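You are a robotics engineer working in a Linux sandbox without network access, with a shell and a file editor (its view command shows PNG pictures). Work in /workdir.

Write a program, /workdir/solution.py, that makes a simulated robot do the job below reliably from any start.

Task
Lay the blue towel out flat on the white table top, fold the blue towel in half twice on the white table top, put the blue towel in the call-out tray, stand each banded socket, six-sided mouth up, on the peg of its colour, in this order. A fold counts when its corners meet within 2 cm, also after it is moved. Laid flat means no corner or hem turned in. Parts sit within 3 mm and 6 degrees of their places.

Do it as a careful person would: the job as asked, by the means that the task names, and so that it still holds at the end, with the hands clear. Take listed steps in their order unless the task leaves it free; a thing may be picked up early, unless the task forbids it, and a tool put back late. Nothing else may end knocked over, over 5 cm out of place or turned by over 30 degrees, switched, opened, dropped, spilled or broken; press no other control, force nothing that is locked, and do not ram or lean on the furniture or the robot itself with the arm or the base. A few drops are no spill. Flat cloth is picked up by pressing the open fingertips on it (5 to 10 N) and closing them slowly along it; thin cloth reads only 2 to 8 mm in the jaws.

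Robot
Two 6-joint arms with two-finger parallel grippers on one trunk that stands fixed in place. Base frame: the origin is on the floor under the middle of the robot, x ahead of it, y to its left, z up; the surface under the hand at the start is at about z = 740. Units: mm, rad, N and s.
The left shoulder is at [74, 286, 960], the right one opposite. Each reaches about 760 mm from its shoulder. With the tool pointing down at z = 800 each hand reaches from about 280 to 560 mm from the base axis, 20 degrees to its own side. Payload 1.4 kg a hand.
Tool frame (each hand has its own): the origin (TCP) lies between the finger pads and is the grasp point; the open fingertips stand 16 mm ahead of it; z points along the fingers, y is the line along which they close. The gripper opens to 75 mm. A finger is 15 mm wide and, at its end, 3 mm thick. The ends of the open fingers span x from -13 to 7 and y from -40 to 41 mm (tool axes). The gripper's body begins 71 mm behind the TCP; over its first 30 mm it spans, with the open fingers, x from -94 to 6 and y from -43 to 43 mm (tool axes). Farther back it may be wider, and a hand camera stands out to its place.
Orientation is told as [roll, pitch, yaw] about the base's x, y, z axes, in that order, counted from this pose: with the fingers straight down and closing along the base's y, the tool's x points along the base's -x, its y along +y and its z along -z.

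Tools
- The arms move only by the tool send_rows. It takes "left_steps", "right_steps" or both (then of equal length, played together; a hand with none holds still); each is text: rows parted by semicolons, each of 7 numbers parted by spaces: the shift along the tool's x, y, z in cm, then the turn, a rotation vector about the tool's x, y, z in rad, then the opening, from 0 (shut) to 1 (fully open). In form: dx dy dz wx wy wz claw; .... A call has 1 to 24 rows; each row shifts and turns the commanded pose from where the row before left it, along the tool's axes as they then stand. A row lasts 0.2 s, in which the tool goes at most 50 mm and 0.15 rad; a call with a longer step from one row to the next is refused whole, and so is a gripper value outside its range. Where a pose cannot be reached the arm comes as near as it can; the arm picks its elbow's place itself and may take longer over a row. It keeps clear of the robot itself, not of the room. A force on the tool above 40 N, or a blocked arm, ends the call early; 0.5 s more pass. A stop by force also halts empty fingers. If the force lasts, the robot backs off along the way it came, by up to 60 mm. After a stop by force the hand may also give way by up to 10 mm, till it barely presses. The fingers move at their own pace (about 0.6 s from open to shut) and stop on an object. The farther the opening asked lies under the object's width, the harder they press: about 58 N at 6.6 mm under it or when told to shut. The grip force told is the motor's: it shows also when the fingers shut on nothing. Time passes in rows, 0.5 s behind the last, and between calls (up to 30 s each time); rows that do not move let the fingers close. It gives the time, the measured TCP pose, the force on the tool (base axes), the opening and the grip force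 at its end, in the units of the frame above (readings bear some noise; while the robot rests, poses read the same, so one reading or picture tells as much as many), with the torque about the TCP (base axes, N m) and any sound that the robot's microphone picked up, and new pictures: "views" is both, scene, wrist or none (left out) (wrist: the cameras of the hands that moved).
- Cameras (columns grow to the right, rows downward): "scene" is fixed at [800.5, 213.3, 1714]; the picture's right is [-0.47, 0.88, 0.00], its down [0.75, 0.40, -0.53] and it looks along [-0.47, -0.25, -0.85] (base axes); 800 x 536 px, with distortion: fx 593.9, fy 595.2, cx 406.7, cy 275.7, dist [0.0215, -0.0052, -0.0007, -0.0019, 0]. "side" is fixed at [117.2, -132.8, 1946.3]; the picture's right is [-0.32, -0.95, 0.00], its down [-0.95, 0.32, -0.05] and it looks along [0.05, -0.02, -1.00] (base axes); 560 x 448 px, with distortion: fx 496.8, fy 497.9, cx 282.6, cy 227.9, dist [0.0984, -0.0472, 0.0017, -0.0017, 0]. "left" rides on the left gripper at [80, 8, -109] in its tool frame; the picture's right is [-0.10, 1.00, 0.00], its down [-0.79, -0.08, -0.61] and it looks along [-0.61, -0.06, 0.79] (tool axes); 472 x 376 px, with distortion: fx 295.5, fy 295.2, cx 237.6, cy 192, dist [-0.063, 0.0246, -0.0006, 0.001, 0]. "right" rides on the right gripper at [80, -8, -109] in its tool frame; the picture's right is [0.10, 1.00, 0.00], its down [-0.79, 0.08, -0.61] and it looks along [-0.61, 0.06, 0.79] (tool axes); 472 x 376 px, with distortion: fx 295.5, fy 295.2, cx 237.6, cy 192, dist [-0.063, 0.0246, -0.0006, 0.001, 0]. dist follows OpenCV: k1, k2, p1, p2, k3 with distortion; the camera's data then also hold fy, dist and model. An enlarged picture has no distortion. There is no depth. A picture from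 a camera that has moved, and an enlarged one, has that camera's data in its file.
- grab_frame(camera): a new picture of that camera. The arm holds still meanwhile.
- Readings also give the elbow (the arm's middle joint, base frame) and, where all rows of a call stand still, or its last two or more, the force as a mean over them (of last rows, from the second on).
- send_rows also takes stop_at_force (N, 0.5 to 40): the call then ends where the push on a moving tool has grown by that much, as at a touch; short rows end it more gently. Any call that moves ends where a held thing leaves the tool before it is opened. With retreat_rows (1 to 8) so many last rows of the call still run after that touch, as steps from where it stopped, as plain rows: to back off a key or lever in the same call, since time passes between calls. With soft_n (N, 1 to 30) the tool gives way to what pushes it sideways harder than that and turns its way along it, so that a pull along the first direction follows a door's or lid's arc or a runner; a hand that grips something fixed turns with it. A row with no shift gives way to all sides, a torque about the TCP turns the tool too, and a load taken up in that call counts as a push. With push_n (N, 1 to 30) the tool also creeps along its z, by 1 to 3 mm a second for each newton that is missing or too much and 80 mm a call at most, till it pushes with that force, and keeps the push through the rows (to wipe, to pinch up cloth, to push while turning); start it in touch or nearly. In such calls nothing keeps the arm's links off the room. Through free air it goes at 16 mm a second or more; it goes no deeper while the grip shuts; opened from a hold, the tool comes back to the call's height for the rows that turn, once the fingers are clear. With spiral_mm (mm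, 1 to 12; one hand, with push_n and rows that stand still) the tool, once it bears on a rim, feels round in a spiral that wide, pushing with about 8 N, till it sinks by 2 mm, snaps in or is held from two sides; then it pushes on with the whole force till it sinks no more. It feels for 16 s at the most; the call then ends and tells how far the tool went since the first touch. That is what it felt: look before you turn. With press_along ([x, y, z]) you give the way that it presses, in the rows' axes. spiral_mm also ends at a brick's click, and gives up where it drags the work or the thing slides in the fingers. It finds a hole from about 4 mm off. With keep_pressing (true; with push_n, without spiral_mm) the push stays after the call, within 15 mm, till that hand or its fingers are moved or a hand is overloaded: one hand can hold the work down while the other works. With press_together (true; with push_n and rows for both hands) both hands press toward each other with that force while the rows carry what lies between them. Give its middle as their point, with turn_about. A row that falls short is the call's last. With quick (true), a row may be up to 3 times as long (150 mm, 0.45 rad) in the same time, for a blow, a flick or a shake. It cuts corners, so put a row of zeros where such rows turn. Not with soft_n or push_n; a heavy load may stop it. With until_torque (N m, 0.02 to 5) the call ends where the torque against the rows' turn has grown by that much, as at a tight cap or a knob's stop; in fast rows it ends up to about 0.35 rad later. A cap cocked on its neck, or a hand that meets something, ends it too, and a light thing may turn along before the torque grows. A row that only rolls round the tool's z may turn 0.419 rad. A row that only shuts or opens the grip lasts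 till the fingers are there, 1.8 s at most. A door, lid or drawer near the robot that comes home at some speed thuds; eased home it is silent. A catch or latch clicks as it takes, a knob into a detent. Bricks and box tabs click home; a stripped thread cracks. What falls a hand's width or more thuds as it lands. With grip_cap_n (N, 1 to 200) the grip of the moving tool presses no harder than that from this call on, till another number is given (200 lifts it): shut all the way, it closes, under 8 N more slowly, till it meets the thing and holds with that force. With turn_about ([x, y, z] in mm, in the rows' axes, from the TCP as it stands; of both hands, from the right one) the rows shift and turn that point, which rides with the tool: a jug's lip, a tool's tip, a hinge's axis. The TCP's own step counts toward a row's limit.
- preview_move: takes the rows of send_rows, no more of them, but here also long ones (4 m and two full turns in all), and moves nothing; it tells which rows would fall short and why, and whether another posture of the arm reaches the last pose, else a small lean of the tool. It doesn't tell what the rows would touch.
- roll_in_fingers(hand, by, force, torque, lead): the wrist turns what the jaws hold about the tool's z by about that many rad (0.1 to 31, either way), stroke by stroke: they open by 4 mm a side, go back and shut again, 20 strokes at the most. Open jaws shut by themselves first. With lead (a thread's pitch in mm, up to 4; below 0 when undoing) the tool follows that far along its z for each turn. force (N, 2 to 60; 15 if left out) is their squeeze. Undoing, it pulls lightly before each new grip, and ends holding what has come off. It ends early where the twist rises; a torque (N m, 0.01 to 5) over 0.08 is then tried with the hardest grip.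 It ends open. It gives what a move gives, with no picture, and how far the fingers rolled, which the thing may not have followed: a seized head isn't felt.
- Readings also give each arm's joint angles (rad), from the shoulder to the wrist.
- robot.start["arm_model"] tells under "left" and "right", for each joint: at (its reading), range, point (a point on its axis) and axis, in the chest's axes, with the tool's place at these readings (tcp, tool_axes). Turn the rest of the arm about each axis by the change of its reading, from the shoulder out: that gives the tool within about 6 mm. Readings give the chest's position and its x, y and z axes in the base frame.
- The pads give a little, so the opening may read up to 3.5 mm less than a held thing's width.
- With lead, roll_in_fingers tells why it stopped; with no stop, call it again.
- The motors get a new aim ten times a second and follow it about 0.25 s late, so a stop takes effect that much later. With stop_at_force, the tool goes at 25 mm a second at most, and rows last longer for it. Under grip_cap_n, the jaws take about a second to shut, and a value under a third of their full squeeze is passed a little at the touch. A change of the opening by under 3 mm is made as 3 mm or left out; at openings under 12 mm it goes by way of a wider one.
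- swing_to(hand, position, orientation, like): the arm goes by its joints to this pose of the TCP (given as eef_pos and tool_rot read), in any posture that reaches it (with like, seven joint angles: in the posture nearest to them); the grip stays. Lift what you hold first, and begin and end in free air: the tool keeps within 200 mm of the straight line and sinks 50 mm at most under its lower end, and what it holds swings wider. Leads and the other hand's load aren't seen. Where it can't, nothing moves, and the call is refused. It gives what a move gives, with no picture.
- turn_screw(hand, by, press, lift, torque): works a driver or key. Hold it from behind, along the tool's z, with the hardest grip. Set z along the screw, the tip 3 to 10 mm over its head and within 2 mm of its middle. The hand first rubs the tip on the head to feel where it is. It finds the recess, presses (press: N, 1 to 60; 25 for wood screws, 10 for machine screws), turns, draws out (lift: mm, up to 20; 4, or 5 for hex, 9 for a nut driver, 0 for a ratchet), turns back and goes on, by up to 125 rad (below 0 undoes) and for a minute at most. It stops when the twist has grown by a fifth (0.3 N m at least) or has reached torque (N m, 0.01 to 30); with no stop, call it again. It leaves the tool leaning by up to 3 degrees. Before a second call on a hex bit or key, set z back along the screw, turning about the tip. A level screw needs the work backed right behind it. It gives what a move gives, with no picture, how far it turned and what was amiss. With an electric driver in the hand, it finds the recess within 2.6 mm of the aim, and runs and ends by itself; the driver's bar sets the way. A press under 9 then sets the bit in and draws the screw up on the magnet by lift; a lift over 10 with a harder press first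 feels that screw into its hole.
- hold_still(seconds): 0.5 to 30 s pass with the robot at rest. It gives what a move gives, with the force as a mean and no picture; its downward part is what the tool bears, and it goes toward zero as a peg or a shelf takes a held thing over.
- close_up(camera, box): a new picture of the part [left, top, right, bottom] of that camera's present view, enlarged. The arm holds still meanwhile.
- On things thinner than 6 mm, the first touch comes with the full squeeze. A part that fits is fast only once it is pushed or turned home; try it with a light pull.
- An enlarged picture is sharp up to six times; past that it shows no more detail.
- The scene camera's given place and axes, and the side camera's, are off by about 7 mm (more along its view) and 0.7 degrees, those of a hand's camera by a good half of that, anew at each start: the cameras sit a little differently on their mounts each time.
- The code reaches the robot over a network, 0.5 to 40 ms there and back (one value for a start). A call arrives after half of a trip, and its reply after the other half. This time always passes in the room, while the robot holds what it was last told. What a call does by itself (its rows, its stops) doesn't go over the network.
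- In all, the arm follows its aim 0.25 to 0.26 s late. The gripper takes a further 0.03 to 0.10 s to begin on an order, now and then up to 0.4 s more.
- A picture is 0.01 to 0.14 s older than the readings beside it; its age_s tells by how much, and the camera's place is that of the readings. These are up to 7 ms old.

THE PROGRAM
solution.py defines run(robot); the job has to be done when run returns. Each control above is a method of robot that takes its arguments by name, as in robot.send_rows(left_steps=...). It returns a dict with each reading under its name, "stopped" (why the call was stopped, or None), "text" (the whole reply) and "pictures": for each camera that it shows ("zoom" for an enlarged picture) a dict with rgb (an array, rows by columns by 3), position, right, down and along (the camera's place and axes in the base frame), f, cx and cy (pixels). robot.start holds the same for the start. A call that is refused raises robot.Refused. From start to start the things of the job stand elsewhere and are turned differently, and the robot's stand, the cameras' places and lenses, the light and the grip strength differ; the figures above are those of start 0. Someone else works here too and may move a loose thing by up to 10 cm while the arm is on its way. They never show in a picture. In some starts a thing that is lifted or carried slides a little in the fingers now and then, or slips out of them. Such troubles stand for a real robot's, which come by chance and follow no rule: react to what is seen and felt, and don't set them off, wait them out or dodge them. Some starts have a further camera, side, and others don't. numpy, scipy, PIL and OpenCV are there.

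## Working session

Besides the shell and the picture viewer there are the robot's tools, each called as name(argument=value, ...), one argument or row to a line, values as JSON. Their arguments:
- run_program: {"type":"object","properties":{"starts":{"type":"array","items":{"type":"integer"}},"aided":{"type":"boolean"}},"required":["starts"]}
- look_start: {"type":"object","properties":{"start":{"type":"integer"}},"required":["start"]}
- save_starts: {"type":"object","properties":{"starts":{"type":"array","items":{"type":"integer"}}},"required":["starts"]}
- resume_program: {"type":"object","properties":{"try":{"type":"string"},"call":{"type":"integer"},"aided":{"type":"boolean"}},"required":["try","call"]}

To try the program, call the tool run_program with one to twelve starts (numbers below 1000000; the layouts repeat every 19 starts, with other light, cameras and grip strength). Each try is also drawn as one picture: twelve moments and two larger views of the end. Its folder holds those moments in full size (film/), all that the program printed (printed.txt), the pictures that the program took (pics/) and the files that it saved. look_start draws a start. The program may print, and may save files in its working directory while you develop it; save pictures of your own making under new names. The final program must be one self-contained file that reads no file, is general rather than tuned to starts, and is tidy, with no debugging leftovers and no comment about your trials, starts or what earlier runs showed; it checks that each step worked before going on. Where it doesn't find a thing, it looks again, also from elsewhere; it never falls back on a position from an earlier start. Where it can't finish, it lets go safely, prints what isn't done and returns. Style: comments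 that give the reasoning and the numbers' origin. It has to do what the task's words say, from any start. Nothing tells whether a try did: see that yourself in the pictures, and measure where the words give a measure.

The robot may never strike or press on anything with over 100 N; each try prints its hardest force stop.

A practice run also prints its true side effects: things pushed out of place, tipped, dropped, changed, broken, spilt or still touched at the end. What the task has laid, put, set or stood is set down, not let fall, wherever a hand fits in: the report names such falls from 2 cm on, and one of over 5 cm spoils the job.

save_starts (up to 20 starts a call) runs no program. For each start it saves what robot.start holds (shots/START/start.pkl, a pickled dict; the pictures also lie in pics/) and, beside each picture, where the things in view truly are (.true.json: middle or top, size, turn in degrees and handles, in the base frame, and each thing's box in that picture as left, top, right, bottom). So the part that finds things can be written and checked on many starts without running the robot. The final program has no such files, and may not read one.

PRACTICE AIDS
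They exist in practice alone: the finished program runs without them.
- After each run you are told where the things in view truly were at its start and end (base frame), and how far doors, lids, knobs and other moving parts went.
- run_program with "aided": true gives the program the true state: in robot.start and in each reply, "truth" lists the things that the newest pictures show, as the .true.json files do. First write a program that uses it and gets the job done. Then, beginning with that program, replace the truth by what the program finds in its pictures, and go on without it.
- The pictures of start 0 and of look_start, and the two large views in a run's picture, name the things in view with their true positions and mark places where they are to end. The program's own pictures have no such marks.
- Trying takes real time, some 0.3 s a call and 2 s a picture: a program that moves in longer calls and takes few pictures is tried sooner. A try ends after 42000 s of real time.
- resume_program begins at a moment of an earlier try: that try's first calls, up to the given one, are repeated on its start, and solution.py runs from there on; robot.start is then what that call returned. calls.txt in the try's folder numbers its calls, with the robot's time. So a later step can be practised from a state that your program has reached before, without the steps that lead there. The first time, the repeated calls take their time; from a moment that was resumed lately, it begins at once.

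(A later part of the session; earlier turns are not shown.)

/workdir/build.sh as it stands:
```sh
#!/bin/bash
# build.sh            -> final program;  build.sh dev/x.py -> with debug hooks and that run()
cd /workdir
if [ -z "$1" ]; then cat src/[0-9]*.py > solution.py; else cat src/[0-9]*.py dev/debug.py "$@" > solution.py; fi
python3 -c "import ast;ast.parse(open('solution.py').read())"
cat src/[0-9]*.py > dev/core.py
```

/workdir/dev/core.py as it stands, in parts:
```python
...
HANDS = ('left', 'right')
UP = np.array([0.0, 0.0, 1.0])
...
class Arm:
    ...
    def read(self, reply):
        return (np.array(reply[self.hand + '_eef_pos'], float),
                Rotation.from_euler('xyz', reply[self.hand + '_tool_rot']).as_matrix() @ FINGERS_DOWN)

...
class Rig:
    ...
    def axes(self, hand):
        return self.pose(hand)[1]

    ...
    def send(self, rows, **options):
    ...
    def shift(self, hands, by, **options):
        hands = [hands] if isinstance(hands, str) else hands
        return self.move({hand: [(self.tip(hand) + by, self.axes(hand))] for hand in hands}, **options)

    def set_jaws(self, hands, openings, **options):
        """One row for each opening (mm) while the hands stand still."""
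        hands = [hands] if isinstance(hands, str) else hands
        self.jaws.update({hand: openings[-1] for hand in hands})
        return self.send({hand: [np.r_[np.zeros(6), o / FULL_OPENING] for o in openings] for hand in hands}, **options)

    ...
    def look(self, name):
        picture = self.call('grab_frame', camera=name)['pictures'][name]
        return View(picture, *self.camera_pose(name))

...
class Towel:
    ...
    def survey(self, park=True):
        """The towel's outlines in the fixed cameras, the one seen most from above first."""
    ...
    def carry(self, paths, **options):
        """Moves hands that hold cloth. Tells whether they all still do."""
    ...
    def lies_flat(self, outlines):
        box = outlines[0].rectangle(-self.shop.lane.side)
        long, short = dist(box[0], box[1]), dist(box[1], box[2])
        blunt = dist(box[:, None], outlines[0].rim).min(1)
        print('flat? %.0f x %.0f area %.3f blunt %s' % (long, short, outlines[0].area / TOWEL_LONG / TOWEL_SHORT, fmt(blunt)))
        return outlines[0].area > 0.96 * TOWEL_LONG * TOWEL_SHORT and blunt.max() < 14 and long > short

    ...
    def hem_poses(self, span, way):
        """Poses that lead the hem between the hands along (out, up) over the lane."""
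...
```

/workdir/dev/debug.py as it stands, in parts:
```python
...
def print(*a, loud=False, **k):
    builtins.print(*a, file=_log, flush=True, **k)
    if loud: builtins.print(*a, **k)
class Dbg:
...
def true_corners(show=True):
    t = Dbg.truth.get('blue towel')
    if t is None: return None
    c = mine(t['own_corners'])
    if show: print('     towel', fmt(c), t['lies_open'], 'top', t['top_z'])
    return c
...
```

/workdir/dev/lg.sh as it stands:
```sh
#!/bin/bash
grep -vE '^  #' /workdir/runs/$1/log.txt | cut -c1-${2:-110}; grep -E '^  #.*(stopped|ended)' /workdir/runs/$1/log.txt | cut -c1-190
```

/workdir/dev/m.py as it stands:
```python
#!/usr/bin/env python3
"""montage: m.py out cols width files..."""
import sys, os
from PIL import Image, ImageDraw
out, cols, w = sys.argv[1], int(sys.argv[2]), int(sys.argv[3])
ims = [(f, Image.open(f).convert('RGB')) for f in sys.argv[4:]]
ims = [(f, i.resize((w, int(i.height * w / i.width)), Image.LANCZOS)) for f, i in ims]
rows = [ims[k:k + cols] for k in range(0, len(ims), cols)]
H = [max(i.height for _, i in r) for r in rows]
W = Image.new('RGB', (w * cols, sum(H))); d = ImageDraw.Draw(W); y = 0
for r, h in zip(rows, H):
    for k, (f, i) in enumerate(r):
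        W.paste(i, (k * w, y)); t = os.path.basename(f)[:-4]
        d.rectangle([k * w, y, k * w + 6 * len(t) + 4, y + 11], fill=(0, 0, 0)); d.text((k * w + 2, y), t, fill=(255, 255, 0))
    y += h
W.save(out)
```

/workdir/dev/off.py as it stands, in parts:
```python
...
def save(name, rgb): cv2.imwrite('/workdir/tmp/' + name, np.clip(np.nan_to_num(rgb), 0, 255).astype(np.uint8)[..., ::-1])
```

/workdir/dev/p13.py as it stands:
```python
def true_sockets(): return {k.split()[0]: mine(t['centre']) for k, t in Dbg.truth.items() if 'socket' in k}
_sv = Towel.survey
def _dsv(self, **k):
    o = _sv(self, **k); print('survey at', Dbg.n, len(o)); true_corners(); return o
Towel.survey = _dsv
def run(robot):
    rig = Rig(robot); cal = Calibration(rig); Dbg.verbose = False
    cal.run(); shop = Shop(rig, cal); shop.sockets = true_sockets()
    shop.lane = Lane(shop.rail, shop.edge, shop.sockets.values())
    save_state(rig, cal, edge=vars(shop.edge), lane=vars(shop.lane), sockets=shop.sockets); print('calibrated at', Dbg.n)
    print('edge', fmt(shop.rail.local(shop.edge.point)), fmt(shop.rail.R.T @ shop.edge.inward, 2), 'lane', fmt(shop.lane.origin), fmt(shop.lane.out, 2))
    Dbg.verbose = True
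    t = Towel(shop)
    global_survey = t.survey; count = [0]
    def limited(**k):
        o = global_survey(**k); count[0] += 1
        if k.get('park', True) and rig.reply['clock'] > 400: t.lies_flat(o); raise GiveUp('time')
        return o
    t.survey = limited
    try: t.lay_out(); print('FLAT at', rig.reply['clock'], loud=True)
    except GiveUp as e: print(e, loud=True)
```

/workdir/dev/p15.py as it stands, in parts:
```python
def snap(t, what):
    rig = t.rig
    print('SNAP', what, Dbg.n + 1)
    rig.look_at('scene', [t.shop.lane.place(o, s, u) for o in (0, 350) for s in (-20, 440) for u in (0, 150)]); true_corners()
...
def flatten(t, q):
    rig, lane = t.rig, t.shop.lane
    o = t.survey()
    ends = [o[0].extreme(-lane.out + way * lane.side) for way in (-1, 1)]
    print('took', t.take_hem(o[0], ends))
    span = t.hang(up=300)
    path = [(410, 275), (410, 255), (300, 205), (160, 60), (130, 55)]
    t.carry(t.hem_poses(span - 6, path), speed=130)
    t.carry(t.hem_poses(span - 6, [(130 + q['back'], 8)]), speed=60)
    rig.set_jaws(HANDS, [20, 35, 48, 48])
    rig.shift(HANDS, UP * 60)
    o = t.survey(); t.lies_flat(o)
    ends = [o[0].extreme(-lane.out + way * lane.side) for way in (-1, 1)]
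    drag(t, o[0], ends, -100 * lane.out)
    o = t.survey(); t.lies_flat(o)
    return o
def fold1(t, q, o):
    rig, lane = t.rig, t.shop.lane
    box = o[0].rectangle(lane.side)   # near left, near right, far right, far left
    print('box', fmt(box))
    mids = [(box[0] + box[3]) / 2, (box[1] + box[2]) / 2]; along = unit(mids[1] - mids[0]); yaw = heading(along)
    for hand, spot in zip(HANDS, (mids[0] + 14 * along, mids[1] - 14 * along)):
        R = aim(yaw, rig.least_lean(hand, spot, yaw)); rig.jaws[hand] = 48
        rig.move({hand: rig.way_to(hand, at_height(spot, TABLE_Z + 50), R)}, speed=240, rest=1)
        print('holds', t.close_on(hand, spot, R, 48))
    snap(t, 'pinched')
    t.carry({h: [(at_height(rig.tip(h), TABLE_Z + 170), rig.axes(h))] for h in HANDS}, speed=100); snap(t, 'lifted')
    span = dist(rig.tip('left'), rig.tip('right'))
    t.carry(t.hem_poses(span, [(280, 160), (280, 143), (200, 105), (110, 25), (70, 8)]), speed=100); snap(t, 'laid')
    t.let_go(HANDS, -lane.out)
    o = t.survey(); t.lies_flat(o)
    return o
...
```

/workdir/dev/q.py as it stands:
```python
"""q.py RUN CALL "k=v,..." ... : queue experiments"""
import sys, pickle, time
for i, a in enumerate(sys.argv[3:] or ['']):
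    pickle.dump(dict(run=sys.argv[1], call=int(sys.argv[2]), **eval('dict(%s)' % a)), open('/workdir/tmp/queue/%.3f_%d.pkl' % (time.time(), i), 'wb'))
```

View /workdir/tmp/a.png

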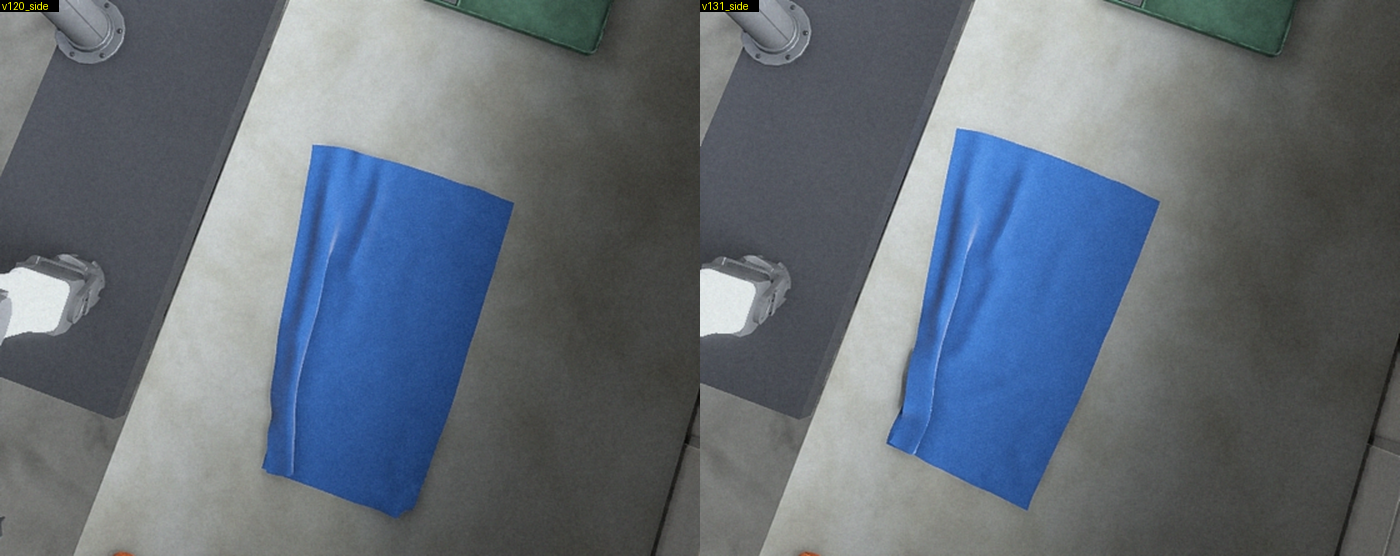

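```bash
cd /workdir && python3 - <<'E'
p='dev/p15.py'
s=open(p).read()
a=s.index("    path = [(410, 275)"); b=s.index("def fold1")
s=s[:a]+'''    span -= 12
    path = [(410, 275), (410, 255), (300, 205), (160, 60), (110, 50)]
    t.carry(t.hem_poses(span, path), speed=130)
    t.carry(t.hem_poses(span, [(110 + q['back'], 7)]), speed=60)
    rig.set_jaws(HANDS, [0] * 6, push_n=q.get('f', 5)); snap(t, 'pressed'); rig.look('left'); rig.look('right')
    wide = q.get('wide', 56)
    rig.jaws.update(left=wide, right=wide)
    rig.send({h: [np.r_[rig.axes(h).T @ (-lane.out * wide / 2 / 8) / 10, 0, 0, 0, wide / 75 * (k + 1) / 8] for k in range(8)] for h in HANDS}, push_n=q.get('f', 5))
    snap(t, 'opened'); rig.look('left'); rig.look('right')
    rig.shift(HANDS, -lane.out * 50, speed=60, push_n=q.get('f', 5))
    rig.shift(HANDS, UP * 60)
    o = t.survey(); t.lies_flat(o)
    return o
'''+s[b:]
open(p,'w').write(s)
p='dev/debug.py'
s=open(p).read()
s=s.replace("o = _sv(self, **k); print('survey at', Dbg.n, len(o)); true_corners(); return o","o = _sv(self, **k); print('survey at', Dbg.n, len(o)); true_corners(); return o")
print(s[-1900:-1200])
E
cat dev/p13.py | head -0; grep -n "_dsv" dev/*.py | head
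```

```text
.picture, v.p, v.R) for n, v in rig.fixed.items()},
        lenses={n: v.picture for n, v in rig.lenses.items()}, rail=(*cal.rail.origin[:2], cal.rail.yaw), truth=Dbg.truth, **more), open('state.pkl', 'wb'))
def load_state(robot, path, n=0):
    s = pickle.load(open(path, 'rb'))
    rig = Rig.__new__(Rig); rig.robot = robot; rig.reply = robot.start; rig.arms = {}
    for h in HANDS:
        a = Arm.__new__(Arm); a.hand = h; a.error, a.mount = s['arms'][h]; rig.arms[h] = a
    rig.fixed = {n: View(*v) for n, v in s['fixed'].items()}; rig.lenses = {n: View(p) for n, p in s['lenses'].items()}
    if robot.start is not None and 'left_opening' in robot.start:
        rig.jaws = {h: 0.0 if robot.s
dev/p11.py:3:def _dsv(self):
dev/p11.py:5:Towel.survey = _dsv
dev/p12.py:3:def _dsv(self, **k):
dev/p12.py:5:Towel.survey = _dsv
dev/p13.py:3:def _dsv(self, **k):
dev/p13.py:5:Towel.survey = _dsv
```

```bash
cd /workdir && sed -n 1,5p dev/p13.py >> dev/debug.py && sed -i 1,5d dev/p13.py && ./build.sh dev/p15.py; python3 dev/q.py 017_start11 90 back=15
```

```text
(no output)
```

resume_program(
  try="017_start11",
  call=90,
  aided=true,
)

```text
start 11: the program ran to its end; ended at 322 s after 79 calls; force stops 0; side effects: none; picture: runs/020_start11/film.png
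truly, at the start (base frame, mm): blue towel middle [380.0, 81.0, 762.0], its own corners [[442.0, 212.0, 750.0], [391.0, 98.0, 741.0], [326.0, -54.0, 742.0], [319.0, 144.0, 741.0]], 26% lying open; white table top top [500.0, -170.0, 740.0], turned 90.0 degrees; call-out tray top [479.0, 380.0, 744.0], turned -90.0 degrees; red banded socket middle [186.0, 226.0, 755.0], turned 98.0 degrees; blue banded socket middle [188.0, 301.0, 755.0], turned -37.0 degrees; green banded socket middle [267.0, 415.0, 755.0], turned -116.0 degrees; yellow banded socket middle [253.0, 507.0, 755.0], turned -16.0 degrees; purple banded socket middle [233.0, 207.0, 755.0], turned -58.0 degrees; orange banded socket middle [184.0, 567.0, 755.0], turned -99.0 degrees; white banded socket middle [208.0, 497.0, 755.0], turned -42.0 degrees; black banded socket middle [271.0, 333.0, 755.0], turned -57.0 degrees; pink banded socket middle [261.0, 458.0, 755.0], turned -102.0 degrees; call-out tray middle [445.0, 380.0, 754.0], turned -90.0 degrees
truly, at the end (base frame, mm): blue towel middle [333.0, -157.0, 746.0], its own corners [[398.0, -241.0, 741.0], [392.0, -254.0, 741.0], [415.0, -263.0, 741.0], [406.0, -266.0, 742.0]], 27% lying open; white table top top [500.0, -170.0, 740.0], turned 90.0 degrees; call-out tray top [479.0, 380.0, 744.0], turned -90.0 degrees; red banded socket middle [186.0, 226.0, 755.0], turned 98.0 degrees; blue banded socket middle [188.0, 301.0, 755.0], turned -37.0 degrees; green banded socket middle [267.0, 415.0, 755.0], turned -116.0 degrees; yellow banded socket middle [253.0, 507.0, 755.0], turned -16.0 degrees; purple banded socket middle [233.0, 207.0, 755.0], turned -58.0 degrees; orange banded socket middle [184.0, 567.0, 755.0], turned -99.0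 degrees; white banded socket middle [208.0, 497.0, 755.0], turned -42.0 degrees; black banded socket middle [271.0, 333.0, 755.0], turned -57.0 degrees; pink banded socket middle [261.0, 458.0, 755.0], turned -102.0 degrees; guide plate middle [276.0, 725.0, 748.0], turned -90.0 degrees; folded orange t-shirt middle [371.0, -739.0, 769.0], turned -89.0 degrees; folded orange t-shirt middle [388.0, -734.0, 749.0], turned -91.0 degrees
EXP {'run': '017_start11', 'call': 90, 'back': 15}
```

```bash
cd /workdir; dev/lg.sh 020_start11; cd runs/020_start11; python3 ../../dev/m.py ../../tmp/a.png 4 440 $(ls v*.png | tail -n +6 | grep -v side)
```

```text
EXP {'run': '017_start11', 'call': 90, 'back': 15}
survey at 92 2
     towel [[491,-14,741],[304,0,741],[264,-428,741],[551,-416,742]] 0.83 top 774.0
took True
span 426.70797035440495
     towel [[341,-18,810],[335,-20,1026],[351,-454,1035],[346,-442,816]] 0.08 top 1071.0
SNAP pressed 116
     towel [[525,-1,741],[295,-9,741],[320,-446,741],[533,-434,741]] 0.77 top 767.0
SNAP opened 120
     towel [[541,2,741],[244,8,741],[274,-432,740],[531,-431,741]] 0.96 top 760.0
survey at 128 2
     towel [[487,29,741],[195,9,741],[225,-426,741],[521,-400,741]] 1.0 top 747.0
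flat? 435 x 296 area 1.008 blunt [6,6,3,2]
box [[194,11,742],[225,-423,742],[520,-402,742],[489,32,742]]
holds True
holds True
SNAP pinched 142
     towel [[459,35,741],[209,6,741],[260,-431,741],[492,-398,741]] 0.87 top 774.0
SNAP lifted 144
     towel [[340,22,781],[329,23,780],[386,-411,775],[383,-401,811]] 0.14 top 927.0
SNAP laid 146
     towel [[389,3,743],[384,4,741],[411,-433,741],[389,-430,743]] 0.5 top 769.0
survey at 152 2
     towel [[390,2,743],[384,4,741],[413,-433,741],[392,-430,743]] 0.51 top 762.0
flat? 436 x 151 area 0.510 blunt [8,7,3,8]
box [[241,-3,742],[267,-438,742],[418,-429,742],[392,6,742]]
holds True
SNAP pinched 159
     towel [[403,-20,743],[398,-17,741],[424,-405,741],[405,-404,743]] 0.46 top 786.0
SNAP lifted 161
     towel [[394,-205,781],[384,-206,773],[394,-208,775],[388,-210,781]] 0.08 top 996.0
SNAP laid 164
     towel [[396,-239,741],[390,-252,741],[413,-261,741],[403,-263,742]] 0.26 top 778.0
survey at 169 2
     towel [[396,-239,741],[390,-252,741],[413,-261,741],[403,-264,742]] 0.27 top 767.0
flat? 228 x 150 area 0.261 blunt [8,6,5,9]
```

View /workdir/tmp/a.png

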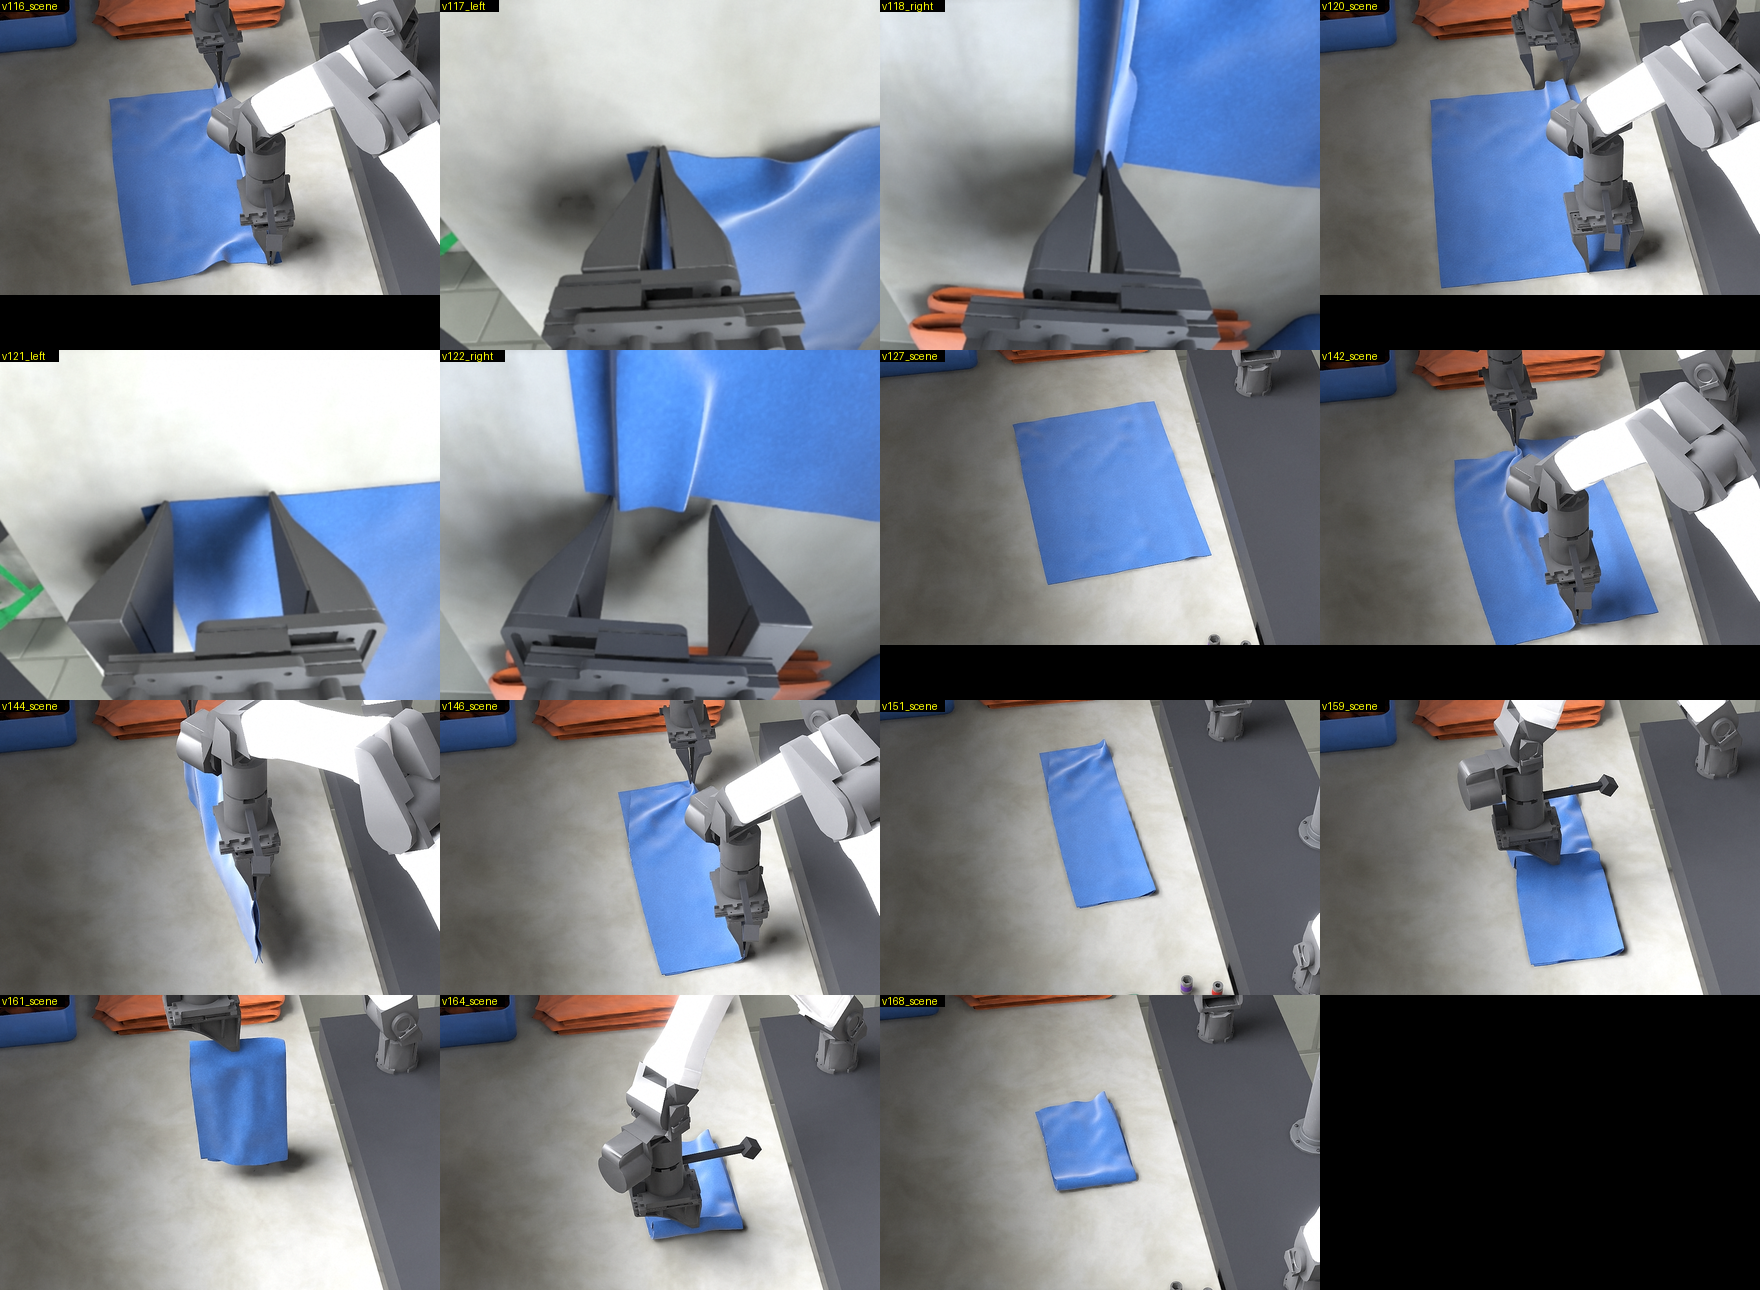

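```bash
cd /workdir
grep -E '^  #(1[345][0-9]|16[0-9])' runs/020_start11/log.txt | cut -c1-120; cd runs/020_start11; python3 - <<'E'
from PIL import Image
a=Image.open('v142_scene.png').crop((250,100,530,340)).resize((560,480),Image.LANCZOS)
b=Image.open('v146_scene.png').crop((280,60,560,300)).resize((560,480),Image.LANCZOS)
c=Image.open('v152_side.png').resize((600,480),Image.LANCZOS)
W=Image.new('RGB',(1720,480)); W.paste(a,(0,0));W.paste(b,(560,0));W.paste(c,(1120,0));W.save('/workdir/tmp/a.png')
E
```

```text
  #130 t249 r5 l [346,7,795] F[0,0,2] o48.0 g0 
  #131 t250 r2 l [342,8,748] F[-1,3,2] o48.0 g0 
  #132 t252 r9 l [342,9,739] F[-1,1,10] o48.0 g0 
  #133 t254 r9 l [342,11,739] F[-4,3,8] o2.2 g54 
  #134 t255 r2 l [342,11,739] F[-3,2,11] o2.2 g54 
  #135 t256 r2 l [341,10,755] F[1,-1,-2] o2.2 g54 
  #136 t259 r12 r [374,-398,793] F[0,0,1] o47.5 g0 
  #137 t260 r2 r [370,-398,747] F[1,0,1] o47.5 g0 
  #138 t262 r9 r [370,-399,733] F[-2,0,10] o47.5 g0 
  #139 t270 r9 r [370,-396,733] F[0,-1,11] o5.3 g10 
  #140 t271 r2 r [370,-396,733] F[-1,-1,11] o5.3 g10 
  #141 t272 r2 r [369,-398,758] F[1,0,-2] o2.2 g54 
  #143 t274 r8 l [342,10,908] F[-1,2,-2] o2.2 g54 | r [370,-397,909] F[-2,-1,-2] o2.2 g54 
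  #145 t280 r23 l [266,-16,752] F[2,-4,-1] o2.2 g54 | r [265,-425,751] F[2,-1,-2] o2.2 g54 
  #147 t281 r3 l [242,-16,752] F[2,-3,-1] o48.0 g0 | r [240,-425,751] F[1,-2,-1] o47.5 g0 
  #148 t282 r2 l [241,-15,796] F[1,1,-2] o48.0 g0 | r [239,-424,795] F[0,1,-2] o47.5 g0 
  #149 t287 r24 l [184,487,933] F[0,0,-1] o74.8 g0 | r [101,-539,933] F[0,2,0] o74.6 g0 
  #150 t289 r6 l [51,560,947] F[0,-4,-1] o74.8 g0 | r [51,-559,950] F[1,4,-2] o74.6 g0 
  #153 t293 r17 r [329,-214,792] F[2,1,2] o47.5 g0 
  #154 t294 r2 r [328,-216,747] F[-3,0,2] o47.5 g0 
  #155 t296 r9 r [329,-217,736] F[-2,0,9] o47.5 g0 
  #156 t304 r9 r [327,-217,736] F[2,1,10] o7.3 g24 
  #157 t305 r2 r [327,-217,736] F[2,1,10] o7.3 g23 
  #158 t306 r2 r [330,-216,758] F[4,1,-2] o6.6 g21 
  #160 t308 r11 r [329,-216,971] F[4,1,2] o6.8 g22 
  #162 t314 r24 r [324,-120,780] F[-1,0,2] o6.6 g21 
  #163 t315 r4 r [322,-67,751] F[-4,-4,2] o6.6 g21 
  #165 t316 r4 r [321,-42,752] F[-1,-2,1] o47.7 g0 
  #166 t317 r2 r [320,-43,795] F[2,0,-2] o47.7 g0 
  #167 t322 r18 r [49,-558,952] F[0,3,-1] o74.8 g0 
```

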